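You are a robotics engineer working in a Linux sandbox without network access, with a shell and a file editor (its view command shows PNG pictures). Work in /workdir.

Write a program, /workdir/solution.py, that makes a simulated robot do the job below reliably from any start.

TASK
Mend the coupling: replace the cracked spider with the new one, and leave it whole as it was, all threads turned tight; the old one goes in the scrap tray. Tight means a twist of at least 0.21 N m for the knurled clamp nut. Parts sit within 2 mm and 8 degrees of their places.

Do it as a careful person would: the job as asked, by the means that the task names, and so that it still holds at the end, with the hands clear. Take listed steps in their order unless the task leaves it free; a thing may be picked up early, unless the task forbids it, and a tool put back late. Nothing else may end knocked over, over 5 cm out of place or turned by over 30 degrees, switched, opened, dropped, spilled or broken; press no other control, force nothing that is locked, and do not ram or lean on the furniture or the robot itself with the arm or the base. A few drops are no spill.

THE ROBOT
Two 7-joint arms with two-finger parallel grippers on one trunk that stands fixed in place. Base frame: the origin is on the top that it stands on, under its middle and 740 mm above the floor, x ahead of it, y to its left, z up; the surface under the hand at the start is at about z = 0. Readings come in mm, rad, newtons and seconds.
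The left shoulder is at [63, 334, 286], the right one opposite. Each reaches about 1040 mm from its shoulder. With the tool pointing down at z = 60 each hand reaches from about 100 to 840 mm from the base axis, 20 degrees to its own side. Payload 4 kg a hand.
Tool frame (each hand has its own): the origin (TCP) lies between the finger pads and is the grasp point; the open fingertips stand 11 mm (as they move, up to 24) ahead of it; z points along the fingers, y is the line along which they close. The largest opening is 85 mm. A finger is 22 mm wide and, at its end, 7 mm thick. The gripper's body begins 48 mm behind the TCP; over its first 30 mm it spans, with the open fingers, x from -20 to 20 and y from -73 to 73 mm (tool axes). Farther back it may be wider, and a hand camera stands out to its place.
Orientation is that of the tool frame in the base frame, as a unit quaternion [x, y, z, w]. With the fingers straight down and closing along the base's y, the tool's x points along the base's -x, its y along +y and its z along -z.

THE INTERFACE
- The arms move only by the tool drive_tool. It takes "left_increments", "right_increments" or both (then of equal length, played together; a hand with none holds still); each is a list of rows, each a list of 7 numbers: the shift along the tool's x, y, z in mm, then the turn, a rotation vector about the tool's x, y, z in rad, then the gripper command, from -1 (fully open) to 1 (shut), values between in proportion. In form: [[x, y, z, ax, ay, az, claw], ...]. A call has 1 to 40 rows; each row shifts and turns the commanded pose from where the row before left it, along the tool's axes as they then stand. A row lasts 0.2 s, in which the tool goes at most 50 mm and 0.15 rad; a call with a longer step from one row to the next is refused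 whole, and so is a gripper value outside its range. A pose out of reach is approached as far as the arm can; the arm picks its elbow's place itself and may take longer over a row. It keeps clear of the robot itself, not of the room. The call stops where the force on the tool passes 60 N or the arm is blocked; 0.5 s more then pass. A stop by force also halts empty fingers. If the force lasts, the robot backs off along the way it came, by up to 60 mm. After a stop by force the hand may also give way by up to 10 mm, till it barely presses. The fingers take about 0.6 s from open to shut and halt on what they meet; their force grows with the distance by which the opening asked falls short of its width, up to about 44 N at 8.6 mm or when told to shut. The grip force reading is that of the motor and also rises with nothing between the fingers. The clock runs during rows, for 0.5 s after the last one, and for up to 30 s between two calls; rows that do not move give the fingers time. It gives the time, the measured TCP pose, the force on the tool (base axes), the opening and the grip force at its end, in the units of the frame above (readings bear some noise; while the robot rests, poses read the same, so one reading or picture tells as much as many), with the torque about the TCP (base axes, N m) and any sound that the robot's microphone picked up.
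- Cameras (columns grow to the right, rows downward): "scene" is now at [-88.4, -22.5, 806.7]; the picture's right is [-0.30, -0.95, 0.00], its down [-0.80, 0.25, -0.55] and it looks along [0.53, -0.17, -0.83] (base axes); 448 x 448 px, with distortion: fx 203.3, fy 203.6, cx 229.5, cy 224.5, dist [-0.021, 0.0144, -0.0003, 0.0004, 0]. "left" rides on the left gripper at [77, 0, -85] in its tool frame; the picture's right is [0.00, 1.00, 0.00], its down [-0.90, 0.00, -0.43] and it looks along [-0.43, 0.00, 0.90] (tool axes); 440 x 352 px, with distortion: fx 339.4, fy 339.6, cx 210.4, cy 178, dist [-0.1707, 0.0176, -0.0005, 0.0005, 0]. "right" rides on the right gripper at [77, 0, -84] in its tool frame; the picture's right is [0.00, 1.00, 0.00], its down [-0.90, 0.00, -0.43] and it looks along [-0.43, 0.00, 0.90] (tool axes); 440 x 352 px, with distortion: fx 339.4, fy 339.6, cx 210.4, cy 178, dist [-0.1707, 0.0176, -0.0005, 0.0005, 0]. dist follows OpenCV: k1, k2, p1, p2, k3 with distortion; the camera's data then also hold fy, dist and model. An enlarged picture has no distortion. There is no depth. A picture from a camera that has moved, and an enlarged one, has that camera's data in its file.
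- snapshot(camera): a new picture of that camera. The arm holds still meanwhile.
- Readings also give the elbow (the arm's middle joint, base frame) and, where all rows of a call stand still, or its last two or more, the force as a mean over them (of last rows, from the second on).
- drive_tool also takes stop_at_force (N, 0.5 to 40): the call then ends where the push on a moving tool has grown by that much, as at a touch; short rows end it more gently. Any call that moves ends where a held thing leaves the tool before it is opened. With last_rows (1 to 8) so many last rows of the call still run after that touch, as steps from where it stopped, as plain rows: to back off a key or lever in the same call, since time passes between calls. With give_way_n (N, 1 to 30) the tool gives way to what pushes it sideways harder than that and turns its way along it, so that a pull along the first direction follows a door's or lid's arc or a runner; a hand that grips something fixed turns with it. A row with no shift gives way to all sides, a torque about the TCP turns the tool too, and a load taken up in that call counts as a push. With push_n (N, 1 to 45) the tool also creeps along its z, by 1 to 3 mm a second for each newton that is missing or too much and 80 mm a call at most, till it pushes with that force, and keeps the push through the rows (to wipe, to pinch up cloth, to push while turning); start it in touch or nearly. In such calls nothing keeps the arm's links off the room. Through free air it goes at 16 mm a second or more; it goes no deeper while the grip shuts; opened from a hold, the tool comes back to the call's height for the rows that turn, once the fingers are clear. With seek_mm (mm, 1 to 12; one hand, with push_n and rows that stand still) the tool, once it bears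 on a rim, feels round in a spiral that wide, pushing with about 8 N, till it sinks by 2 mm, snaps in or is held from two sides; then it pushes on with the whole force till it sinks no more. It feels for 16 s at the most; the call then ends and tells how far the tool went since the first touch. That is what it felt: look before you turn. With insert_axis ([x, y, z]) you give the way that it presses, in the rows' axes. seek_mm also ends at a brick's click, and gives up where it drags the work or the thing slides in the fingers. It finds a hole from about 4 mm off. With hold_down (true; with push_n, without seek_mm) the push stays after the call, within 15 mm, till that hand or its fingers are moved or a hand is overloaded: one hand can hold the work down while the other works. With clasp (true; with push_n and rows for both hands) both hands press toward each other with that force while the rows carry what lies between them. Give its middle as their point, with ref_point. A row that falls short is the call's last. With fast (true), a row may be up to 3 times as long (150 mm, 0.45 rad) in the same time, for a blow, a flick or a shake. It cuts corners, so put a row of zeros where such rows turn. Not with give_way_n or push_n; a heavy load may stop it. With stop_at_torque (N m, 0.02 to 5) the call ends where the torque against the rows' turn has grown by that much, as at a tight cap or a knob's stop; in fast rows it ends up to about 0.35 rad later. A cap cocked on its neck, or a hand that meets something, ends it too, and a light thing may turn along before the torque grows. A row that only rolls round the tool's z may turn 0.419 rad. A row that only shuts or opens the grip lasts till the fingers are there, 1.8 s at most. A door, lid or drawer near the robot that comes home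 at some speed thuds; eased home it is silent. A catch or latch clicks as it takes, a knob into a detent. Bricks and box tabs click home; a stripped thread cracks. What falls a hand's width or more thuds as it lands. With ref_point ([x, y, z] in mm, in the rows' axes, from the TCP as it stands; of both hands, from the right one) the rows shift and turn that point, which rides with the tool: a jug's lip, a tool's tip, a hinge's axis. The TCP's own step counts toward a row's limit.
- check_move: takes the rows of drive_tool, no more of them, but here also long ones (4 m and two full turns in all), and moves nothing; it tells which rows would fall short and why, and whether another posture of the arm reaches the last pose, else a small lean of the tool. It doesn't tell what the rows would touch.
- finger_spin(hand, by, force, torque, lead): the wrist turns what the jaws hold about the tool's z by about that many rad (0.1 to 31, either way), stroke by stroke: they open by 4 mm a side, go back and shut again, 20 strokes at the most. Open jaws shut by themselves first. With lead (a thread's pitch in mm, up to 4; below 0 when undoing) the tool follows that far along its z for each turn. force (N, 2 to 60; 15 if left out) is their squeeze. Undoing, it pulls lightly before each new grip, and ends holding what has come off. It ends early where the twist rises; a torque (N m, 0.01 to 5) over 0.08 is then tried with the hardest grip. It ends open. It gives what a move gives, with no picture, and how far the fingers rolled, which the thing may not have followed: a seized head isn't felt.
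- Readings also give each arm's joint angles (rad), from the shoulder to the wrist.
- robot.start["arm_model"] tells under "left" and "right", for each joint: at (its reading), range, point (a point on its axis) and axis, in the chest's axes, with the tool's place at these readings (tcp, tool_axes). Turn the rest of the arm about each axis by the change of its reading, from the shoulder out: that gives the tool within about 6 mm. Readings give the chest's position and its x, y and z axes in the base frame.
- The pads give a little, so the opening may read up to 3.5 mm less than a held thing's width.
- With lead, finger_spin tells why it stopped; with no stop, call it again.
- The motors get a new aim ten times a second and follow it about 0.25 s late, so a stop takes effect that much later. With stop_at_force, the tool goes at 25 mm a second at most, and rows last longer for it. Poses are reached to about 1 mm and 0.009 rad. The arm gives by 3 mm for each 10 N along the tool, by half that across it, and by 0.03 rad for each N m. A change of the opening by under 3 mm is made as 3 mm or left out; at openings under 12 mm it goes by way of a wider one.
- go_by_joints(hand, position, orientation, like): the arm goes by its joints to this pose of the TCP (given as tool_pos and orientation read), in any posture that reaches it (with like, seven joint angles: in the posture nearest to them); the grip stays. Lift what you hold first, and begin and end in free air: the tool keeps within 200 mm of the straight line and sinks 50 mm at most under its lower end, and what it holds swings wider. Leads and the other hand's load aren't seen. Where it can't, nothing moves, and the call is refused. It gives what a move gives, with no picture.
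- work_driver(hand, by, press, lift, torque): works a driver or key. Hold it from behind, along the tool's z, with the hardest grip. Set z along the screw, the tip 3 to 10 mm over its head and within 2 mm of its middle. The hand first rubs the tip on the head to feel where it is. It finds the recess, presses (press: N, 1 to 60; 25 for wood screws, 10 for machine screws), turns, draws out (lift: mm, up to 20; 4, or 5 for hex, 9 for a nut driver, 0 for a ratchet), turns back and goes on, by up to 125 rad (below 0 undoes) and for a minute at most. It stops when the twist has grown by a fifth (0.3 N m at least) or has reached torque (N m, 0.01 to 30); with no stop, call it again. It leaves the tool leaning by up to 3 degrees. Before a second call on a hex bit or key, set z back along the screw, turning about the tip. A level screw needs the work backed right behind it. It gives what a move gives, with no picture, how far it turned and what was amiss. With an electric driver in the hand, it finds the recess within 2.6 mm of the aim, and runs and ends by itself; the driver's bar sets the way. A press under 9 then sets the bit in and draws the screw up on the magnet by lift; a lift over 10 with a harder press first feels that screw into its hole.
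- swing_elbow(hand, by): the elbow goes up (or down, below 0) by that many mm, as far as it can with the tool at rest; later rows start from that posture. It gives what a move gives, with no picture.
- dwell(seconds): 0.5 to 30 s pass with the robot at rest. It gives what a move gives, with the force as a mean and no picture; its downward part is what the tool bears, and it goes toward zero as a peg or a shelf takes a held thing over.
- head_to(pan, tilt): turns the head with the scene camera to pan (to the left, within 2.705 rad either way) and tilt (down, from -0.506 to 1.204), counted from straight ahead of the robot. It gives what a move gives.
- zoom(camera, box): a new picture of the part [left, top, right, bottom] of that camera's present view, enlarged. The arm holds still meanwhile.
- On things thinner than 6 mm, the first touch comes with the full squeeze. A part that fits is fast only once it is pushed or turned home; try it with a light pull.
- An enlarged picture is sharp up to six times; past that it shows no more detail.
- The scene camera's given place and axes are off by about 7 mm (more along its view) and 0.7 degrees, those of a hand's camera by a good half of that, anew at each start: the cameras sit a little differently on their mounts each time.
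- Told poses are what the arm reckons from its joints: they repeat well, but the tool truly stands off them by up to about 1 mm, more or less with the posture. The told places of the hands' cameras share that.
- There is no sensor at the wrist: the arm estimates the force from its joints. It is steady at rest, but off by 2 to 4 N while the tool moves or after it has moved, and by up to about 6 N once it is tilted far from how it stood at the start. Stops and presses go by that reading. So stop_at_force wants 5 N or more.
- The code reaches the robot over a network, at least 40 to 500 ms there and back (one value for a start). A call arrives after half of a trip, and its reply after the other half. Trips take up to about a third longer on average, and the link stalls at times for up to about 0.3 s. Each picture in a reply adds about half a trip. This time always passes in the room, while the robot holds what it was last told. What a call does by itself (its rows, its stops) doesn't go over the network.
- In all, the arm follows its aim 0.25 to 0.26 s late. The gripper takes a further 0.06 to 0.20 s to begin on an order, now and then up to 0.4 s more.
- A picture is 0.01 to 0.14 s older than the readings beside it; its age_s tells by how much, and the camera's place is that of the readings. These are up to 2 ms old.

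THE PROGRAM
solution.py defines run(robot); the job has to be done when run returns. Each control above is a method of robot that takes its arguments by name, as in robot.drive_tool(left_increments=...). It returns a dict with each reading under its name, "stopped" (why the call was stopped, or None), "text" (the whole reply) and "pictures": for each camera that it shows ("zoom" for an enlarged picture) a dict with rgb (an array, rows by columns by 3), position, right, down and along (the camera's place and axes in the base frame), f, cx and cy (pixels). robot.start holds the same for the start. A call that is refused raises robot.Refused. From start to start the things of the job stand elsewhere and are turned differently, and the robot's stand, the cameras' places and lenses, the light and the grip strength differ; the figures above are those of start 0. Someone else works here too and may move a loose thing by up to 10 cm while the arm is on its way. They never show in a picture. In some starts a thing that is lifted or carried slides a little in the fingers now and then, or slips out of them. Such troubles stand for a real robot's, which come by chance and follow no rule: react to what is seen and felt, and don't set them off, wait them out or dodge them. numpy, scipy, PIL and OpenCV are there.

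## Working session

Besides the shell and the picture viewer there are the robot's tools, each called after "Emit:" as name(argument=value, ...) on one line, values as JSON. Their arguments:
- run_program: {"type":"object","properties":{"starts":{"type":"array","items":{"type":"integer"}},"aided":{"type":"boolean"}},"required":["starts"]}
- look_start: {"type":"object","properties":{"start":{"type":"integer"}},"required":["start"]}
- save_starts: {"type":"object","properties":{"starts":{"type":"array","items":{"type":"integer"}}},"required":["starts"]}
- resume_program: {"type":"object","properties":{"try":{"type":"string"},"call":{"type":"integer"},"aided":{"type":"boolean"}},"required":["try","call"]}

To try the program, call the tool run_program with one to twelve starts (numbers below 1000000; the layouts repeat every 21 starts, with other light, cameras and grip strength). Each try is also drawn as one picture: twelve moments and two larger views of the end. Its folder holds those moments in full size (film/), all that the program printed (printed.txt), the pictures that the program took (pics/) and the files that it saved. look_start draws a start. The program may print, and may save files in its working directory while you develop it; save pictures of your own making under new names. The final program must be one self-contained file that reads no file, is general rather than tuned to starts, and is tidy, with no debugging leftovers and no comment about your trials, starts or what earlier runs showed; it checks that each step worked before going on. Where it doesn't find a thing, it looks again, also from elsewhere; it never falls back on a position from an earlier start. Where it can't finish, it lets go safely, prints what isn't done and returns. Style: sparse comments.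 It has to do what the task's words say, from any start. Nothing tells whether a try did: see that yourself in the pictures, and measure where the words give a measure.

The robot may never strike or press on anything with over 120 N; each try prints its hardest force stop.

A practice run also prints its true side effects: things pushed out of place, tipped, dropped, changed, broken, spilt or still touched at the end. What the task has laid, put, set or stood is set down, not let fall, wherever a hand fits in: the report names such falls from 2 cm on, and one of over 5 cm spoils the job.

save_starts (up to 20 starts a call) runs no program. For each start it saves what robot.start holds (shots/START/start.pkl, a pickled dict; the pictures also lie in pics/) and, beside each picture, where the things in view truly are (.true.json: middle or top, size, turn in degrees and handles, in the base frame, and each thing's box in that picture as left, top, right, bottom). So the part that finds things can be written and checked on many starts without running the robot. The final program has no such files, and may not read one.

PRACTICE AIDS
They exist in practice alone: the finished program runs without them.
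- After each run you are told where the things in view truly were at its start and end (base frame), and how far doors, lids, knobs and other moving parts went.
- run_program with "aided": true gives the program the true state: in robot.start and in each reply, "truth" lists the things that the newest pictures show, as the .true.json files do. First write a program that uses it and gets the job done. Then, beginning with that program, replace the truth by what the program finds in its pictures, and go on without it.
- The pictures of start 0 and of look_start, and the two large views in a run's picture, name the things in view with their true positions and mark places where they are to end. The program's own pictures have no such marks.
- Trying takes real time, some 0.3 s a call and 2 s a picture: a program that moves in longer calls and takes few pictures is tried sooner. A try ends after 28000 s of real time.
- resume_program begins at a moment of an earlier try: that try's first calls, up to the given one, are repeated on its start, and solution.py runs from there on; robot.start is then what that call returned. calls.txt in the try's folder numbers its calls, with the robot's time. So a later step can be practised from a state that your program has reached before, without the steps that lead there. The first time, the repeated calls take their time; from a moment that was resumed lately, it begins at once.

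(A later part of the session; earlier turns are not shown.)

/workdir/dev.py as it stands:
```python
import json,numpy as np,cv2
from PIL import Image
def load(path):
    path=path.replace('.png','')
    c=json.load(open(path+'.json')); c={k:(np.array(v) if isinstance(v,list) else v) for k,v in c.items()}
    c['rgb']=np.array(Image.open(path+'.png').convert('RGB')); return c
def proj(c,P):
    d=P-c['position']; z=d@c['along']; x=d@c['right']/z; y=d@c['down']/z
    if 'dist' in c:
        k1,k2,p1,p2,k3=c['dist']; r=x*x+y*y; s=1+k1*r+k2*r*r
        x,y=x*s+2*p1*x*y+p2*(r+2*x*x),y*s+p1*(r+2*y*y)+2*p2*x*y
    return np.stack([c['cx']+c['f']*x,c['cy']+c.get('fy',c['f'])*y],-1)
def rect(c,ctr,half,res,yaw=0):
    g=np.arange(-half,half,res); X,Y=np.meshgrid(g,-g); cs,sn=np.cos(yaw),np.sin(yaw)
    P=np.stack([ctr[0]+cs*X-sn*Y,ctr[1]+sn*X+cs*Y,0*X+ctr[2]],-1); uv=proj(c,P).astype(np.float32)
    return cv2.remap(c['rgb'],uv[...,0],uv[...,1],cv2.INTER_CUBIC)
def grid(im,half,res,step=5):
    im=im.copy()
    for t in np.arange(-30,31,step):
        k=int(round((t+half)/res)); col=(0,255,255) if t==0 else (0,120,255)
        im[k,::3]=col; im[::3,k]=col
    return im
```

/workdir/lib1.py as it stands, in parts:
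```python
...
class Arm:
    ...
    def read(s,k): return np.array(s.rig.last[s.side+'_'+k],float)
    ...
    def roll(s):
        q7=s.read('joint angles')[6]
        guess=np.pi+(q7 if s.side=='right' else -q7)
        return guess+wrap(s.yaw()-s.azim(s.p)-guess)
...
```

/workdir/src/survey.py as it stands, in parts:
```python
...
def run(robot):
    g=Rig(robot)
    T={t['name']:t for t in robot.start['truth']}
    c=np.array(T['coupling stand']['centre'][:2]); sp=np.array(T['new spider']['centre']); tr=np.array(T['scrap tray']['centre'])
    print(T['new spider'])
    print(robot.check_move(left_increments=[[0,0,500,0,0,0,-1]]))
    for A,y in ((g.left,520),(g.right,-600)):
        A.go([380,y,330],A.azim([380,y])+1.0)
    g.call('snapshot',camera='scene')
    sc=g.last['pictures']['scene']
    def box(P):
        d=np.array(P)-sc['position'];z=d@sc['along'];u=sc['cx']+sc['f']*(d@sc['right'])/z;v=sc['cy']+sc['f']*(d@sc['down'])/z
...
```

View /tmp/m.png

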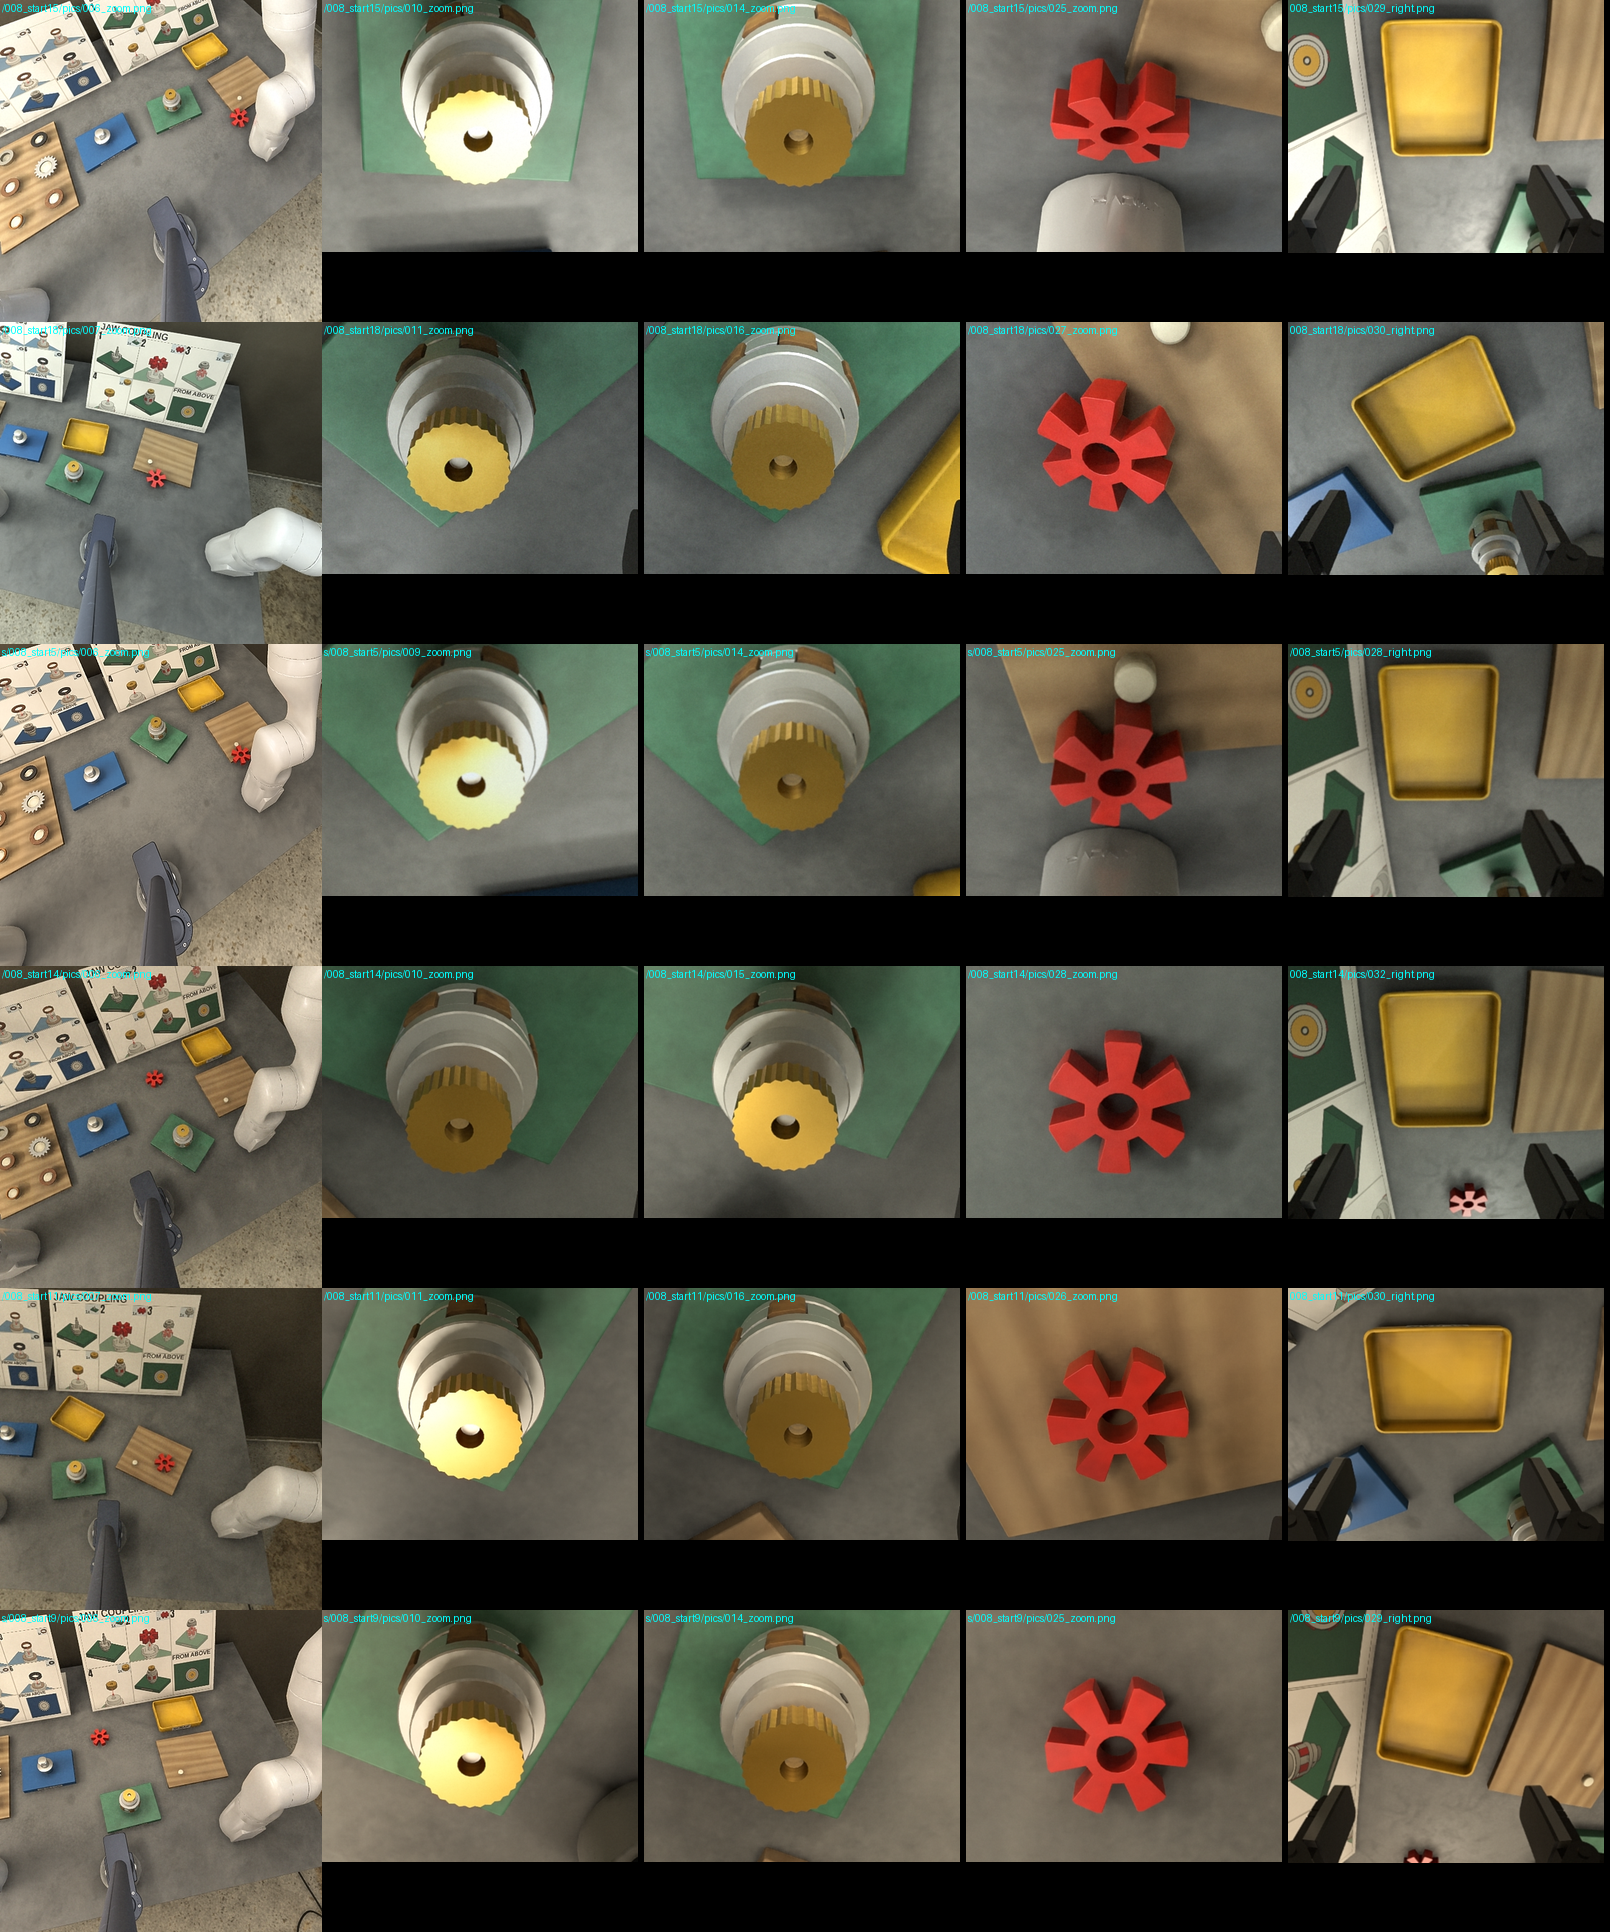

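```bash
cd /workdir; cat > src/a_head.py <<'E'
"""Replace the cracked spider of a jaw coupling. Lengths in mm, angles in rad."""
import cv2
import numpy as np
from scipy.optimize import least_squares
from scipy.spatial.transform import Rotation

PI = np.pi
UP = np.array([0.0, 0.0, 1.0])


class Trouble(Exception):
    """A step did not work."""


def wrap(angle, period=2 * PI):
    return (angle + period / 2) % period - period / 2


def unit(angle):
    return np.array([np.cos(angle), np.sin(angle)])


def apart(a, b):
    return float(np.hypot(a[0] - b[0], a[1] - b[1]))


def rot(vector):
    return Rotation.from_rotvec(vector).as_matrix()


class Pose:
    def __init__(self, p, R):
        self.p, self.R = np.array(p, float), np.array(R, float)

    @staticmethod
    def flat(xy, z, yaw=0.0):
        return Pose([xy[0], xy[1], z], rot(UP * yaw))

    def __mul__(self, other):
        return Pose(self.p + self.R @ other.p, self.R @ other.R)

    def inverse(self):
        return Pose(-self.R.T @ self.p, self.R.T)

    def map(self, points):
        return points @ self.R.T + self.p

    def nudged(self, change):
        return Pose(self.p + change[:3], rot(change[3:]) @ self.R)

    @property
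    def yaw(self):
        return np.arctan2(self.R[1, 0] - self.R[0, 1], self.R[0, 0] + self.R[1, 1])

    @property
    def tilt(self):
        return np.arccos(np.clip(self.R[2, 2], -1, 1))

E
cat > src/c_vision.py <<'E'

# ---------------------------------------------------------------- seeing

NO_FIX = Pose(np.zeros(3), np.eye(3))


class View:
    """A picture with its camera; fix corrects the camera's told place."""

    def __init__(self, picture, fix=NO_FIX):
        self.rgb = np.asarray(picture["rgb"], np.float32)
        self.told = Pose(picture["position"], np.array([picture[k] for k in ("right", "down", "along")]).T)
        self.camera = self.told * fix
        self.f = np.array([picture["f"], picture.get("fy") or picture["f"]])
        self.middle = np.array([picture["cx"], picture["cy"]])
        self.dist = picture.get("dist")
        self.size = np.array(self.rgb.shape[1::-1])
        self.tone = cv2.GaussianBlur(np.log(self.rgb + 25), (0, 0), 0.8)

    def project(self, points, camera=None):
        camera = camera or self.camera
        local = (points - camera.p) @ camera.R
        xy = local[..., :2] / np.maximum(local[..., 2:], 1.0)
        if self.dist is not None:
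            r2 = np.minimum((xy ** 2).sum(-1, keepdims=True), 2.0)
            xy = xy * (1 + self.dist[0] * r2 + self.dist[1] * r2 ** 2)
        return xy * self.f + self.middle

    def holds(self, pixels, border=2):
        return ((pixels > border) & (pixels < self.size - 1 - border)).all(-1)

    def scale(self, point):
        """Pixels for each mm at a point."""
        return self.f[0] / np.linalg.norm(point - self.camera.p)

    def sample(self, image, pixels):
        pixels = np.asarray(pixels, np.float32)
        return cv2.remap(image, pixels[..., 0], pixels[..., 1], cv2.INTER_LINEAR, borderMode=cv2.BORDER_REPLICATE)

    def colours(self, points):
        return self.sample(self.rgb, self.project(points)[None])[0]


def trace_edges(view, shape, pose, reach):
    """Looks across each visible edge of the shape, within reach mm, for the edge in the picture."""
    seen = shape.visible(pose.inverse().map(view.camera.p))
    points = pose.map(shape.points[seen])
    pixels = view.project(points)
    along = view.project(points + 0.2 * shape.tangents[seen] @ pose.R.T) - pixels
    along /= np.linalg.norm(along, axis=1, keepdims=True) + 1e-9
    inside = view.holds(pixels)
    if inside.sum() < 12:
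        return None
    index, pixels, along = np.flatnonzero(seen)[inside], pixels[inside], along[inside]
    across = along @ [[0, 1], [-1, 0]]
    scale = view.scale(pose.p)
    span = max(reach * scale, 2.0)
    steps = np.arange(-np.ceil(span) - 1, np.ceil(span) + 1.1, 0.5)
    line = pixels[:, None] + across[:, None] * steps[:, None]
    profile = sum(view.sample(view.tone, line + along[:, None] * s * 0.4 * scale) for s in (-1, 0, 1)) / 3
    slope = np.linalg.norm(profile[:, 4:] - profile[:, :-4], axis=2)
    steps = steps[2:-2]
    peak = (slope >= np.roll(slope, 1, 1)) & (slope >= np.roll(slope, -1, 1))
    peak[:, [0, -1]] = False
    merit = peak * np.sqrt(slope) * np.exp(-0.7 * (steps / span) ** 2)
    rows, best = np.arange(len(index)), np.clip(merit.argmax(1), 1, len(steps) - 2)
    before, at, after = (slope[rows, best + k] for k in (-1, 0, 1))
    shift = steps[best] + 0.25 * np.clip((before - after) / np.minimum(before - 2 * at + after, -1e-6), -1, 1)
    weight = np.clip((at - 0.025) / 0.09, 0, 1) * peak[rows, best]
    return index, pixels + across * shift[:, None], across / scale, weight


def edge_errors(view, shape, pose, trace, camera=None):
    index, found, across, _ = trace
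    return ((view.project(pose.map(shape.points[index]), camera) - found) * across).sum(1)


def support(view, shape, pose, within=0.45):
    """The share of the shape's edges that the picture shows where they should be."""
    trace = trace_edges(view, shape, pose, 1.2)
    if trace is None:
        return 0.0
    within = max(within, 0.8 / view.scale(pose.p))
    close = np.abs(edge_errors(view, shape, pose, trace)) < within
    total = shape.visible(pose.inverse().map(view.camera.p)).sum()
    return float((close * trace[3]).sum() / total)


def robust_step(errors, size, weight, softness, prior):
    """A few reweighted Gauss-Newton steps on errors(x), from x = 0."""
    x = np.zeros(size)
    base = errors(x)
    slopes = np.stack([(errors(step) - base) / 1e-4 for step in np.eye(size) * 1e-4], 1)
    for _ in range(6):
        w = weight / (1 + ((base + slopes @ x) / softness) ** 2) ** 1.5
        x = -np.linalg.solve(slopes.T @ (slopes * w[:, None]) + np.diag(prior), slopes.T @ (w * base))
    return x


DAMPING = np.array([0.01, 0.01, 0.01, 5.0, 5.0, 5.0])
LEVEL, FREE = [0, 1, 5], [0, 1, 2, 3, 4, 5]


def fit(views, shape, pose, free=LEVEL, reaches=(2.5, 1.5, 0.9, 0.6)):
    """Moves the pose till the shape's edges lie on those of the pictures. Gives the pose and its support."""
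    axes = np.eye(6)[[k for k in free if k != 5 or shape.period]]
    for reach in reaches:
        traces = [(v, t) for v in views if (t := trace_edges(v, shape, pose, reach)) is not None]
        if not traces:
            return pose, 0.0

        def errors(x):
            return np.concatenate([edge_errors(v, shape, pose.nudged(x @ axes), t) for v, t in traces])

        weight = np.concatenate([t[3] for _, t in traces])
        pose = pose.nudged(robust_step(errors, len(axes), weight, reach / 2.5, axes @ DAMPING) @ axes)
    return pose, float(np.mean([support(v, shape, pose) for v in views]))


def fit_camera(views, shape, seen):
    """Finds the camera's mounting error from views of a level shape, seen at these poses."""
    z = seen[0].p[2]
    rims = [pose.map(shape.points) for pose in seen]
    pixels = [view.project(rim) for view, rim in zip(views, rims)]
    units = np.array([1, 1, 1, 0.002, 0.002, 0.002])

    def errors(x):
        fix, pose = NO_FIX.nudged(x[:6] * units), Pose.flat(x[6:8], z, x[8])
        off = [(v.project(pose.map(shape.points), v.told * fix) - px) / v.scale(pose.p) for v, px in zip(views, pixels)]
        return np.r_[np.ravel([o.mean(0) for o in off]), 0.02 * x[:6], x[8] - seen[0].yaw]

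    x = least_squares(errors, np.r_[np.zeros(6), seen[0].p[:2], seen[0].yaw]).x
    fix, pose = NO_FIX.nudged(x[:6] * units), Pose.flat(x[6:8], z, x[8])
    for reach in (2.0, 1.2, 0.8, 0.6):
        for view in views:
            view.camera = view.told * fix
        traces = [(v, t) for v in views if (t := trace_edges(v, shape, pose, reach)) is not None]

        def errors(x):
            moved = pose.nudged(np.r_[x[6:8], 0, 0, 0, x[8]])
            return np.concatenate([edge_errors(v, shape, moved, t, v.told * fix.nudged(x[:6])) for v, t in traces])

        prior = np.r_[[0.02] * 3, [3e4] * 3, 0.01, 0.01, 5.0 if shape.period else 1e9]
        x = robust_step(errors, 9, np.concatenate([t[3] for _, t in traces]), reach / 2.5, prior)
        fix, pose = fix.nudged(x[:6]), pose.nudged(np.r_[x[6:8], 0, 0, 0, x[8]])
    for view in views:
        view.camera = view.told * fix
    return fix, pose, min(support(v, shape, pose) for v in views)


class Plan:
    """The picture laid out on a level plane, round a middle; rows run along y and columns along x."""

    def __init__(self, view, middle, z, half, cell):
        self.cell, self.z = cell, z
        self.corner = np.array(middle[:2], float) - half
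        count = np.broadcast_to(np.round(2 * np.array(half) / cell).astype(int) + 1, 2)
        self.xy = self.corner + cell * np.stack(np.meshgrid(np.arange(count[0]), np.arange(count[1])), -1)
        pixels = view.project(np.dstack([self.xy, np.full(self.xy.shape[:2], float(z))]))
        blur = 0.4 * cell * view.scale(np.r_[middle[:2], z])
        self.rgb = view.sample(cv2.GaussianBlur(view.rgb, (0, 0), max(blur, 0.4)), pixels)
        self.shown = view.holds(pixels, 1)

    def place(self, column, row):
        return self.corner + self.cell * np.array([column, row])

    def spread(self, mask, outline):
        """The share of an outline's points (mm from each cell) that fall on the mask."""
        cells = np.round(np.asarray(outline)[:, :2] / self.cell).astype(int)
        r = np.abs(cells).max()
        kernel = np.zeros((2 * r + 1, 2 * r + 1), np.float32)
        np.add.at(kernel, (cells[:, 1] + r, cells[:, 0] + r), 1 / len(cells))
        return cv2.filter2D(np.float32(mask), -1, kernel, borderType=cv2.BORDER_CONSTANT)


def match(view, shape, middle, z, half, cell=0.7, count=3):
    """The places within half of the middle where a level shape with its foot at z best explains the picture."""
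    plan = Plan(view, middle, z + shape.height, half + shape.radius + 2, cell)
    tone = cv2.GaussianBlur(np.log(plan.rgb + 25), (0, 0), 0.9)
    gx, gy = (cv2.Sobel(tone, cv2.CV_32F, *d) / 4 for d in ((1, 0), (0, 1)))
    ways = np.arange(8) * PI / 8
    slopes = [np.linalg.norm(gx * np.cos(a) + gy * np.sin(a), axis=2) for a in ways]
    sharp = [(slopes[k] - 0.8 * slopes[(k + 4) % 8]).clip(0, 0.2) / 0.2 * plan.shown for k in range(8)]
    colour = shape.colour(plan.rgb) & plan.shown
    top = shape.points[:, 2] > shape.height - 1.2
    best, turns = np.zeros(plan.shown.shape, np.float32), np.zeros(plan.shown.shape)
    for yaw in np.arange(0, shape.top_period - 1e-6, PI / 36) if shape.top_period else [0.0]:
        turn = rot(UP * yaw)
        points, tangents = shape.points[top] @ turn.T, shape.tangents[top] @ turn.T
        way = np.round(np.arctan2(tangents[:, 0], -tangents[:, 1]) / (PI / 8)).astype(int) % 8
        edges = sum(plan.spread(sharp[k], points[way == k]) * np.mean(way == k) for k in np.unique(way))
        score = edges * (0.2 + plan.spread(colour, shape.face @ turn.T))
        turns[score > best] = yaw
        best = np.maximum(best, score)
    best[np.abs(plan.xy - middle[:2]).max(2) > half] = 0
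    poses = []
    while len(poses) < count and best.max() > 0.1:
        row, column = np.unravel_index(best.argmax(), best.shape)
        poses.append(Pose.flat(plan.place(column, row), z, turns[row, column]))
        cv2.circle(best, (int(column), int(row)), int(4 / cell), 0, -1)
    return poses

E
cat > src/b_shapes.py <<'E'

# ---------------------------------------------------------------- the parts


def hsv(rgb):
    planes = cv2.cvtColor(np.float32(rgb).reshape(1, -1, 3) / 255, cv2.COLOR_RGB2HSV)
    return planes.reshape(-1, 3).T.reshape(3, *rgb.shape[:-1])


def is_red(rgb):
    hue, sat, val = hsv(rgb)
    return ((hue < 14) | (hue > 345)) & (sat > 0.3) & (val > 0.15)


def is_brown(rgb):
    hue, sat, val = hsv(rgb)
    return (hue > 14) & (hue < 39) & (sat > 0.33) & (val > 0.1)


def is_brass(rgb):
    hue, sat, val = hsv(rgb)
    return (hue > 32) & (hue < 68) & (sat > 0.5) & (val > 0.2) | (val > 0.96)


def is_yellow(rgb):
    hue, sat, val = hsv(rgb)
    return (hue > 34) & (hue < 62) & (sat > 0.6) & (val > 0.25)


def is_green(rgb):
    hue, sat, val = hsv(rgb)
    return (hue > 95) & (hue < 175) & (sat > 0.2) & (val > 0.12)


def is_steel(rgb):
    _, sat, val = hsv(rgb)
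    return (sat < 0.3) & (val > 0.3)


def ring(radius, z, count, middle=0.0, arc=2 * PI):
    a = middle + arc * ((np.arange(count) + 0.5) / count - 0.5)
    return np.c_[radius * np.cos(a), radius * np.sin(a), np.full(count, z), -np.sin(a), np.cos(a), np.zeros(count)]


def line(a, b, count):
    a, b = np.array(a, float), np.array(b, float)
    share = (np.arange(count)[:, None] + 0.7) / (count + 0.4)
    return np.c_[a + (b - a) * share, np.tile((b - a) / np.linalg.norm(b - a), (count, 1))]


def repeated(edges, count):
    edges = np.vstack(edges)
    turns = [rot(UP * 2 * PI * k / count) for k in range(count)]
    return np.vstack([np.c_[edges[:, :3] @ t.T, edges[:, 3:] @ t.T] for t in turns])


def folded(points, count):
    """Radius, and x and |y| within one of count like sectors."""
    r = np.hypot(points[..., 0], points[..., 1])
    a = wrap(np.arctan2(points[..., 1], points[..., 0]), 2 * PI / count)
    return r, r * np.cos(a), np.abs(r * np.sin(a))


class Shape:
    """Edges of a part in its own frame (origin under its middle), and the solid that can hide them."""

    def __init__(self, name, edges, solid, face, colour, period=0.0, top_period=0.0):
        edges = np.vstack(edges)
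        self.name, self.solid, self.colour = name, solid, colour
        self.period, self.top_period = period, top_period
        self.points, self.tangents, self.face = edges[:, :3], edges[:, 3:], np.vstack(face)[:, :3]
        self.height = self.face[:, 2].max()
        self.radius = np.hypot(*self.points[:, :2].T).max()

    def visible(self, eye):
        rays = eye - self.points
        rays /= np.linalg.norm(rays, axis=1, keepdims=True)
        return ~self.solid(self.points[:, None] + rays[:, None] * np.geomspace(1.2, 90, 26)[:, None]).any(1)


def nut_solid(points):
    return (np.hypot(points[..., 0], points[..., 1]) < 15.6) & (np.abs(points[..., 2] - 8.5) < 8.4)


def hub_solid(points):
    r, x, y = folded(points, 3)
    z = points[..., 2]
    jaws = (z > 0) & (z < 13) & (r < 26.8) & (x > 16) & (y < 6)
    return jaws | (z > 13.1) & (z < 22) & (r < 26.8) | (z > 13.1) & (z < 34.3) & (r < 20.8)


def spider_solid(points):
    r, x, y = folded(points, 6)
    body = (r < 12.8) | (x < 27.8) & (y < 4.5 + (x - 12) * 0.14)
    return body & (r > 8.1) & (np.abs(points[..., 2] - 8) < 7.9)


def spider_outline(z):
    return repeated([line([28, -5, z], [28, 5, z], 4), line([12.4, 4.6, z], [26.8, 6.6, z], 5),
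                     line([12.4, -4.6, z], [26.8, -6.6, z], 5)], 6)


NUT = Shape("nut", [ring(15.7, 17, 60), ring(4.3, 17, 30)], nut_solid, [ring(7, 17, 12), ring(12, 17, 20)], is_brass)
E
cat > tst.py <<'E'
import glob,sys,json,time
import numpy as np,cv2
from PIL import Image
from dev import load
src=''.join(open(f).read() for f in sorted(glob.glob('/workdir/src/[a-z]_*.py')))
exec(src)
def draw(view,shape,pose,k=2):
    im=cv2.resize(view.rgb.astype(np.uint8),None,fx=k,fy=k,interpolation=cv2.INTER_CUBIC)
    seen=shape.visible(pose.inverse().map(view.camera.p))
    for u,v in view.project(pose.map(shape.points[seen])):
        cv2.circle(im,(int(round(((u+.5)*k-.5)*16)),int(round(((v+.5)*k-.5)*16))),20,(0,255,255),-1,cv2.LINE_AA,4)
    return im
def tile(ims,cols,out='/tmp/m.png',scale=1):
    h=max(i.shape[0] for i in ims);w=max(i.shape[1] for i in ims);M=np.zeros((h*((len(ims)+cols-1)//cols),w*cols,3),np.uint8)
    for k,i in enumerate(ims): M[(k//cols)*h:(k//cols)*h+i.shape[0],(k%cols)*w:(k%cols)*w+i.shape[1]]=i
    Image.fromarray(cv2.resize(M,None,fx=scale,fy=scale,interpolation=cv2.INTER_AREA)).save(out)
def truth(s): return {t['name']:t for t in json.load(open(f'/workdir/shots/{s}/pics/000_scene.true.json'))['things']}
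np.set_printoptions(precision=2,suppress=True,linewidth=170)
E
cat > /tmp/t1.py <<'E'
import sys; sys.path.insert(0,'/workdir')
from tst import *
import pickle
out={}
for s in (15,18,5,14,11,9):
    z=sorted(glob.glob(f'/workdir/runs/008_start{s}/pics/*_zoom.png'))
    c=np.array(truth(s)['coupling stand']['centre'][:2])
    t=time.time()
    views=[View(load(f)) for f in z[1:6]]
    seen=[]
    for v in views:
        ps=match(v,NUT,c,92,20)
        p,q=max((fit([v],NUT,p) for p in ps),key=lambda a:a[1]); seen.append(p)
    fix,pose,q=fit_camera(views,NUT,seen)
    print(s,'fix',fix.p,np.degrees(Rotation.from_matrix(fix.R).as_rotvec()),'pose',pose.p[:2]-c,'q %.2f'%q,'t %.1f'%(time.time()-t))
    for v in views:
        p,q=fit([v],NUT,pose); tr=trace_edges(v,NUT,p,0.6); e=edge_errors(v,NUT,p,tr)
        print('    ',p.p[:2]-pose.p[:2],'%.2f'%q,'outer %.2f inner %.2f'%(np.median(e[tr[0]<60]),np.median(e[tr[0]>=60])),end='')
    print()
    out[s]=(fix.p,fix.R,pose.p)
pickle.dump(out,open('/tmp/cal.pkl','wb'))
E
python3 /tmp/t1.py
```

```text
15 fix [-1.77  1.13  5.12] [-0.16  0.1   0.01] pose [-0.03 -0.83] q 0.93 t 0.4
     [-0.13 -0.08] 0.93 outer -0.04 inner 0.06     [0.01 0.11] 0.92 outer -0.06 inner 0.02     [ 0.06 -0.07] 0.93 outer -0.09 inner -0.01     [-0.01 -0.04] 0.96 outer -0.02 inner 0.01     [-0.  0.] 0.95 outer -0.05 inner 0.01
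18 fix [ 3.37 -1.64 -1.34] [-0.42  0.15 -0.15] pose [0.1  0.36] q 0.78 t 0.4
     [-0.05 -0.07] 0.99 outer -0.01 inner 0.07     [-0.06  0.35] 0.92 outer 0.03 inner 0.01     [ 0.07 -0.04] 0.91 outer 0.02 inner -0.01     [ 0.02 -0.01] 0.97 outer -0.02 inner 0.03     [-0.    0.01] 0.94 outer 0.01 inner -0.01
5 fix [0.58 2.32 2.94] [ 0.32 -0.03 -0.13] pose [-0.35 -0.01] q 0.91 t 0.3
     [-0.   -0.01] 0.97 outer 0.00 inner 0.12     [0.03 0.08] 0.97 outer -0.06 inner 0.05     [ 0.03 -0.08] 0.94 outer -0.06 inner -0.01     [-0.05  0.03] 0.92 outer -0.01 inner 0.01     [-0.01  0.01] 0.95 outer -0.00 inner 0.03
14 fix [ 5.13 -4.29  1.24] [ 0.06 -0.06 -0.28] pose [ 0.28 -0.88] q 0.90 t 0.3
     [-0.14  0.04] 0.92 outer 0.02 inner -0.02     [0.08 0.08] 0.99 outer -0.03 inner 0.07     [ 0.02 -0.04] 0.98 outer -0.02 inner 0.08     [ 0.   -0.07] 0.89 outer 0.02 inner 0.02     [0. 0.] 0.99 outer 0.00 inner 0.07
11 fix [ 0.1  -0.99  0.57] [ 0.03 -0.11 -0.11] pose [0.15 0.52] q 0.86 t 0.2
     [-0.12  0.05] 0.97 outer 0.01 inner 0.07     [0.03 0.02] 0.93 outer -0.04 inner 0.00     [0.09 0.03] 0.87 outer -0.02 inner -0.00     [-0.05 -0.22] 0.98 outer -0.04 inner 0.03     [-0.   -0.01] 0.96 outer -0.03 inner 0.01
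9 fix [ 0.15 -3.36  0.93] [0.11 0.05 0.06] pose [ 0.51 -0.21] q 0.88 t 0.3
     [-0.09 -0.24] 0.97 outer -0.13 inner 0.06     [0.11 0.03] 0.93 outer -0.07 inner 0.05     [-0.2  -0.13] 0.91 outer 0.04 inner -0.01     [0.1  0.15] 0.98 outer -0.06 inner 0.02     [-0.    0.01] 0.91 outer -0.03 inner -0.02
```

```bash
cd /workdir; cat > /tmp/t2.py <<'E'
import sys; sys.path.insert(0,'/workdir')
from tst import *
import pickle
cal=pickle.load(open('/tmp/cal.pkl','rb'))
rs=np.arange(15,31,0.1);zs=np.arange(40,96,0.1);acc=np.zeros((len(zs),len(rs)))
ims=[]
for s in (15,18,14,11,9):
    z=sorted(glob.glob(f'/workdir/runs/008_start{s}/pics/*_zoom.png'))
    fix=Pose(*cal[s][:2]);c=cal[s][2]
    for f in z[1:5]:
        v=View(load(f),fix); a0=np.arctan2(*(v.camera.p-c)[1::-1])
        g=np.sqrt(sum(cv2.Sobel(v.tone,cv2.CV_32F,*d)**2 for d in((1,0),(0,1))).sum(2)).clip(0,.4)
        R,Z=np.meshgrid(rs,zs)
        for a in a0+np.linspace(-1.6,1.6,41):
            acc+=v.sample(g,v.project(np.dstack([c[0]+R*np.cos(a),c[1]+R*np.sin(a),Z])))
from scipy.ndimage import maximum_filter
m=(acc==maximum_filter(acc,7))&(acc>0.4*acc.max())
for i,j in zip(*np.nonzero(m)): print('r %.1f z %.1f %.2f'%(rs[j],zs[i],acc[i,j]/acc.max()))
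# side view unrolled
s=18;z=sorted(glob.glob(f'/workdir/runs/008_start{s}/pics/*_zoom.png'));fix=Pose(*cal[s][:2]);c=cal[s][2]
yaw=np.radians(truth(s)['coupling stand']['yaw'])
rows=[]
for r in (21,27):
  row=[]
  for f in z[1:5]:
    v=View(load(f),fix); a0=np.arctan2(*(v.camera.p-c)[1::-1])
    A,Z=np.meshgrid(a0+np.radians(np.arange(-60,60,.4)),np.arange(95,40,-.2))
    im=v.sample(v.rgb,v.project(np.dstack([c[0]+r*np.cos(A),c[1]+r*np.sin(A),Z]))).astype(np.uint8)
    im[25::50,::6]=(0,255,255)
    for k in range(0,360,30):
        j=int((np.degrees(wrap(yaw+np.radians(k)-a0))+60)/.4)
        if 0<=j<300: im[::6,j]=(255,0,255); cv2.putText(im,str(k),(j,270),0,.4,(255,255,0))
    row.append(im)
  rows.append(np.hstack(row))
top=np.vstack(rows)
SP=Shape('sp',[spider_outline(16),ring(8,16,24),spider_outline(0)],spider_solid,[ring(10,16,12),ring(20,16,6,PI/6)],is_red,PI/3,PI/3)
row=[]
for s in (11,9):
    z=sorted(glob.glob(f'/workdir/runs/008_start{s}/pics/*_zoom.png'));v=View(load(z[6]),Pose(*cal[s][:2]));T=truth(s)['new spider']
    p,q=fit([v],SP,match(v,SP,np.array(T['centre']),T['centre'][2]-8,20)[0]);print(p.p,np.degrees(p.yaw),q,T['centre'],T['yaw'])
    g=np.arange(-30,30,.1);X,Y=np.meshgrid(g,-g)
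    im=v.sample(v.rgb,v.project(p.map(np.dstack([X,Y,0*X+16])))).astype(np.uint8)
    im[::50,::4]=(0,255,255);im[::4,::50]=(0,255,255);row.append(im)
Image.fromarray(np.vstack([top,np.hstack(row)])).resize((1500,1437)).save('/tmp/m.png')
E
python3 /tmp/t2.py
```

```text
r 19.3 z 40.7 0.61
r 15.1 z 41.5 0.56
r 15.3 z 42.0 0.56
r 24.3 z 42.2 0.72
r 15.8 z 43.5 0.56
r 19.2 z 43.6 0.60
r 20.3 z 43.6 0.61
r 19.9 z 46.0 0.60
r 27.1 z 46.7 0.93
r 16.8 z 47.0 0.56
r 21.6 z 47.4 0.62
r 20.3 z 47.6 0.61
r 17.1 z 48.0 0.56
r 22.4 z 50.7 0.63
r 18.9 z 53.4 0.59
r 27.3 z 53.6 0.83
r 15.3 z 53.7 0.40
r 22.2 z 54.0 0.61
r 27.6 z 54.7 0.84
r 23.5 z 55.0 0.65
r 16.3 z 55.9 0.40
r 27.8 z 55.9 0.83
r 19.9 z 56.4 0.60
r 17.0 z 57.3 0.40
r 20.2 z 57.3 0.60
r 20.5 z 58.1 0.60
r 21.3 z 60.5 0.61
r 17.8 z 60.8 0.42
r 18.0 z 61.6 0.42
r 21.7 z 61.8 0.61
r 15.0 z 62.1 0.49
r 18.2 z 62.2 0.42
r 21.9 z 62.4 0.62
r 15.2 z 62.8 0.49
r 15.7 z 64.2 0.49
r 15.9 z 64.7 0.49
r 16.4 z 66.3 0.49
r 19.3 z 66.6 0.43
r 20.4 z 69.2 0.44
r 27.2 z 71.9 0.89
r 15.1 z 76.1 0.61
r 26.8 z 78.5 1.00
r 21.0 z 79.6 0.74
r 18.9 z 80.4 0.40
r 21.2 z 84.0 0.51
r 21.1 z 86.2 0.50
r 25.1 z 87.9 0.42
r 24.5 z 89.5 0.49
r 20.5 z 90.0 0.87
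r 21.0 z 91.5 0.89
r 20.4 z 92.1 0.88
r 23.5 z 92.7 0.41
r 20.7 z 93.2 0.86
r 26.2 z 94.0 0.43
r 26.6 z 95.1 0.41
r 15.4 z 95.9 0.98
[ 213.36 -156.47   12.  ] 23.82465148835097 0.9929078014184397 [213.0, -157.0, 20.0] 113.0
[403.92  -6.3    0.  ] 16.58911898036554 0.9908393913215691 [404.0, -6.0, 8.0] 47.0
```

View /tmp/m.png

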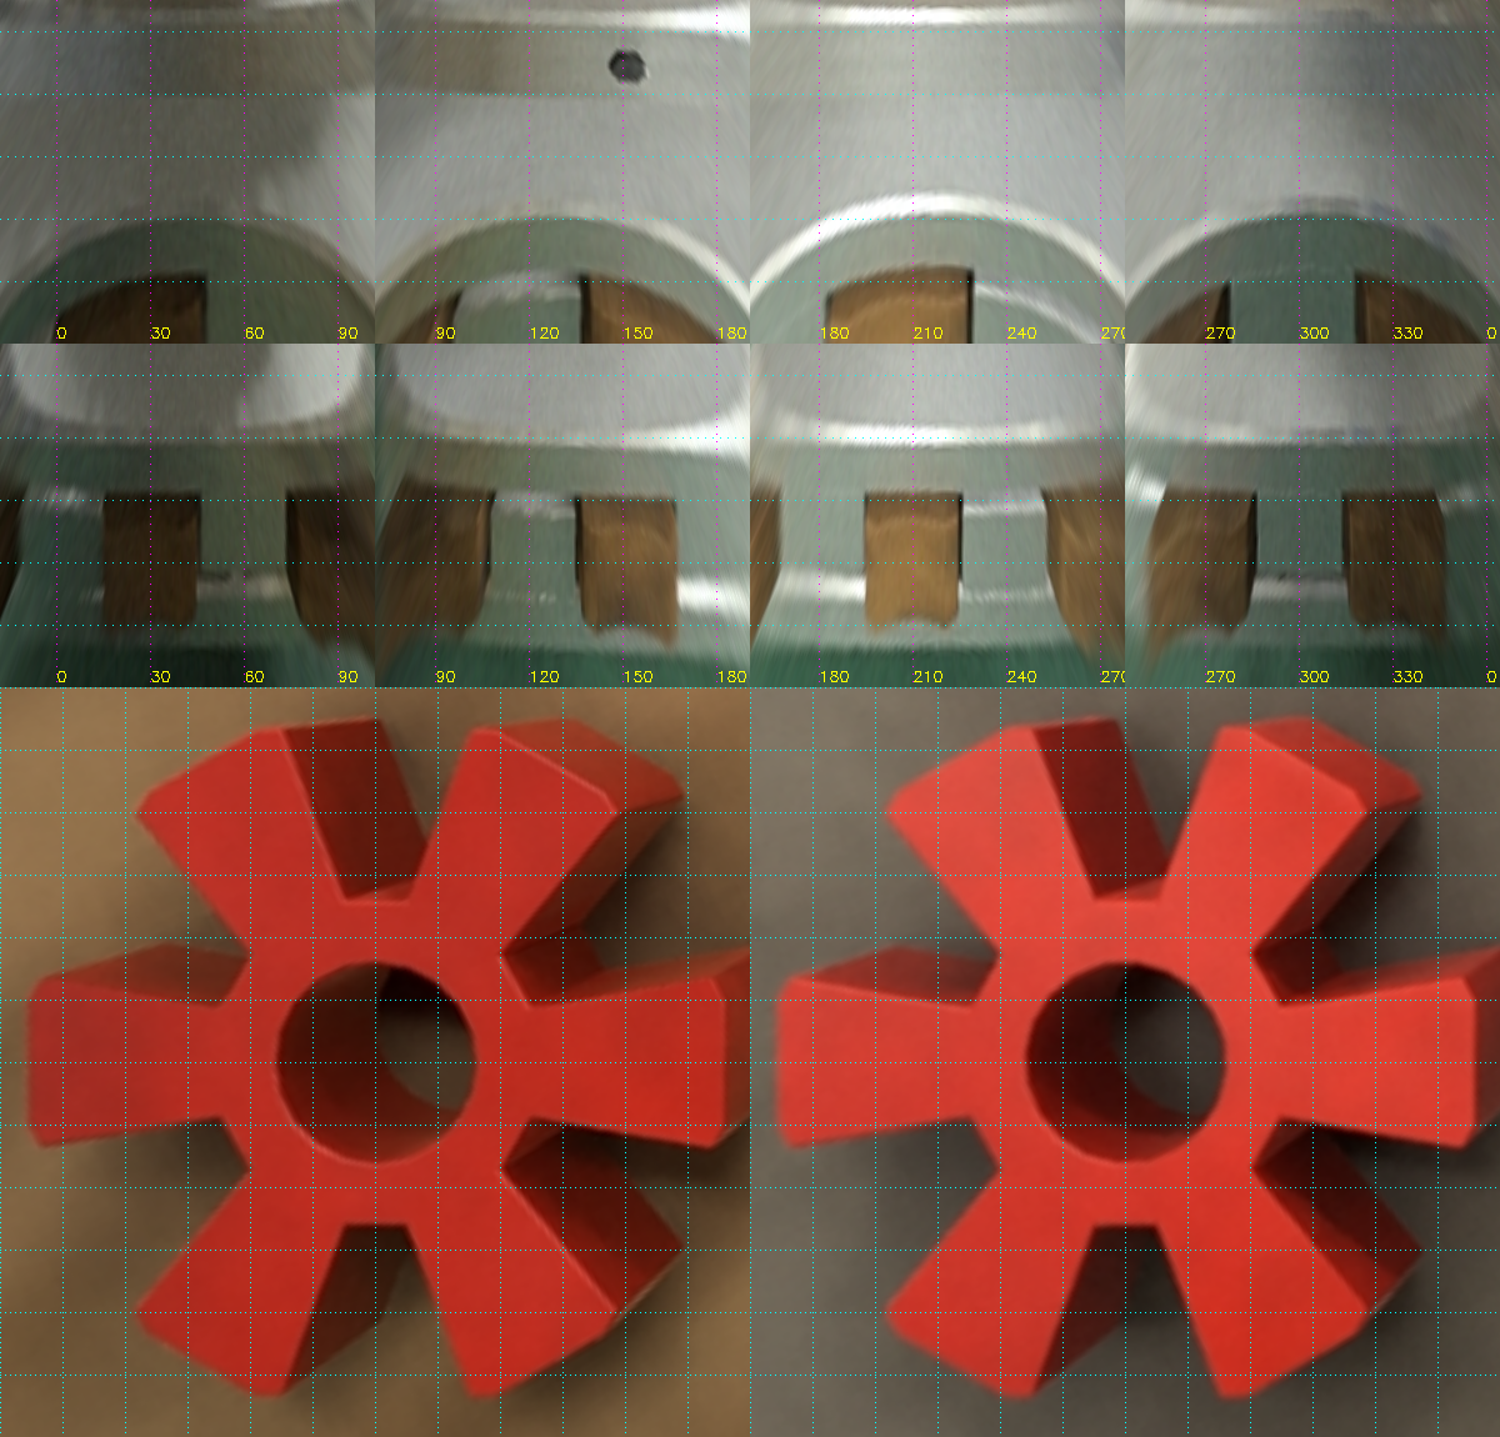

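```bash
cd /workdir; python3 - <<'E'
s=open('src/b_shapes.py').read()
s=s[:s.index('NUT = Shape')]
s=s.replace('''    jaws = (z > 0) & (z < 13) & (r < 26.8) & (x > 16) & (y < 6)
    return jaws | (z > 13.1) & (z < 22) & (r < 26.8) | (z > 13.1) & (z < 34.3) & (r < 20.8)
''','''    jaws = (z > 0) & (z < 14) & (r < 26.8) & (x > 16) & (y < 6)
    return jaws | (z > 13.4) & (z < 22.2) & (r < 26.8) | (z > 13.4) & (z < 34.3) & (r < 20.8)
''')
s+='''def spider(name, colour):
    face = [ring(10.5, 16, 12), ring(17, 16, 6, PI / 6), ring(24, 16, 6, PI / 6)]
    return Shape(name, [spider_outline(16), ring(8, 16, 24), spider_outline(0)], spider_solid, face, colour,
                 period=PI / 3, top_period=PI / 3)


def hub_jaws():
    sides = [line([26.3, y, 0], [26.3, y, 13], 7) for y in (-6.1, 6.1)]
    return repeated(sides + [ring(27, 0, 6, 0, 0.42)], 3)


def stand_solid(points):
    r, z = np.hypot(points[..., 0], points[..., 1]), points[..., 2]
    return (r < 28) & (z > 44) & (z < 81) | (r < 21) & (z < 110)


def plate_outline():
    return repeated([line([75, -53, PLATE_Z], [75, 53, PLATE_Z], 26), line([-73, 55, PLATE_Z], [73, 55, PLATE_Z], 36)], 2)


PLATE_Z = 13.0
NUT = Shape("nut", [ring(15.7, 17, 60), ring(4.3, 17, 30)], nut_solid, [ring(7, 17, 12), ring(12, 17, 20)], is_brass)
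HUB = Shape("hub", [ring(20.9, 34.4, 60), ring(6.6, 34.8, 36), ring(26.9, 22.2, 60), hub_jaws()], hub_solid,
            [ring(10, 35, 12), ring(17, 35, 20)], is_steel, period=2 * PI / 3)
NEW = spider("new spider", is_red)
OLD = spider("cracked spider", is_brown)
PLATE = Shape("stand", [plate_outline()], stand_solid, [repeated([line([65, -45, PLATE_Z], [65, 45, PLATE_Z], 8)], 2)],
              is_green, period=PI, top_period=PI)
'''
open('src/b_shapes.py','w').write(s)
E
cat > /tmp/t3.py <<'E'
import sys; sys.path.insert(0,'/workdir')
from tst import *
import pickle
cal=pickle.load(open('/tmp/cal.pkl','rb'))
for s in (15,18,5,14,11,9):
    fs=sorted(glob.glob(f'/workdir/runs/008_start{s}/pics/*.png'))
    z=[f for f in fs if 'zoom' in f]; fix=Pose(*cal[s][:2]);c=cal[s][2]
    wide=View(load(fs[fs.index(z[5])+1]),fix); views=[View(load(f),fix) for f in z[1:6]]
    yaw=np.radians(truth(s)['coupling stand']['yaw'])
    p,q=fit([wide],PLATE,Pose.flat(c,0,yaw)); p2,q2=fit([wide]+views[:4],PLATE,Pose.flat(c,0,yaw),[0,1,2,5])
    tr=trace_edges(wide,PLATE,p,1.5);e=edge_errors(wide,PLATE,p,tr)
    print(s,'plate',p.p-[*c[:2],0],np.degrees(p.yaw-yaw).round(2),round(q,2),'| z free',p2.p-[*c[:2],0],'err',np.array([np.median(e[(tr[0]>=a)&(tr[0]<b)]) for a,b in((0,26),(26,62),(62,88),(88,124))]))
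    o=''
    for v in views:
        v.blockers=[]
        p,q=fit([v],HUB,Pose.flat(c,57,yaw+PI/3),[0,1]); o+=f' {p.p[:2]-c[:2]} {q:.2f}'
    print('   hub',o)
    v=View(load(z[6]),fix);T=truth(s)['new spider']
    if s==14: continue
    best=None
    for ps in match(v,NEW,np.array(T['centre']),T['centre'][2]-8,20):
      for t,a in [(0,0)]+[(.35,a) for a in np.arange(6)*PI/3]:
        p,q=fit([v],NEW,ps.nudged(np.r_[0,0,0,t*unit(a),0]),FREE,(4,3,2.5,1.5,.9,.6))
        if best is None or q>best[1]: best=(p,q)
    p,q=best; print('   spider',p.map(UP*8),np.degrees([p.tilt,wrap(p.yaw+PI/6,PI/3)]),round(q,2),T['centre'],T['tilt'],wrap(T['yaw'],60))
E
python3 /tmp/t3.py
```

```text
15 plate [-0.44 -0.21  0.  ] -0.26 0.75 | z free [-0.76 -0.2   3.03] err [ 1.18  0.02 -0.    0.23]
   hub  [-0.09  0.93] 0.48 [-0.01  0.05] 0.47 [0.04 0.08] 0.55 [ 0.02 -0.02] 0.52 [-0.09 -0.01] 0.57
   spider [ 157.26 -310.39   14.83] [17.74 12.78] 0.99 [158.0, -310.0, 16.0] 18 13.0
18 plate [0.68 0.1  0.  ] 0.0 0.71 | z free [0.22 0.38 4.92] err [1.04 0.16 0.   0.55]
   hub  [-0.1  -0.16] 0.43 [0.09 0.31] 0.58 [-0.02  0.15] 0.54 [-0.09 -0.11] 0.55 [-0.08  0.09] 0.50
   spider [ 235.95 -134.17   16.26] [20.34 18.97] 0.97 [236.0, -134.0, 17.0] 21 19.0
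5 plate [0.96 0.38 0.  ] 0.26 0.64 | z free [0.08 0.32 3.74] err [-1.    0.54 -0.02  0.2 ]
   hub  [ 0.32 -0.06] 0.45 [ 0.24 -0.13] 0.42 [0.15 0.21] 0.55 [-0.26  0.13] 0.55 [0.03 0.26] 0.58
   spider [ 168.73 -347.58   20.53] [ 0.56 11.38] 0.89 [169.0, -347.0, 20.0] 0 11.0
14 plate [-0.77  1.17  0.  ] -0.4 0.84 | z free [0.18 0.4  3.76] err [-0.62  0.09 -0.37  0.46]
   hub  [-0.26  0.07] 0.60 [-0.06 -0.09] 0.52 [ 0.24 -0.13] 0.53 [0.12 0.05] 0.58 [-0.55  0.32] 0.50
11 plate [0.13 0.26 0.  ] 0.3 0.78 | z free [0.04 0.42 4.3 ] err [-1.26  0.04 -0.01  0.01]
   hub  [-0.22 -0.02] 0.42 [0.01 0.12] 0.52 [0.08 0.14] 0.53 [-0.1  -0.16] 0.51 [-0.02  0.05] 0.49
   spider [ 213.07 -156.86   19.07] [ 0.47 -6.04] 0.99 [213.0, -157.0, 20.0] 0 -7.0
9 plate [0.29 0.36 0.  ] -0.26 0.77 | z free [0.49 0.33 4.22] err [-1.3  -0.02 -0.02 -0.03]
   hub  [-0.46 -0.53] 0.48 [0.3  0.13] 0.55 [-0.21  0.14] 0.61 [-0.08  0.14] 0.54 [0.12 0.16] 0.50
   spider [403.9   -6.37   7.82] [  0.42 -13.31] 0.99 [404.0, -6.0, 8.0] 0 -13.0
```

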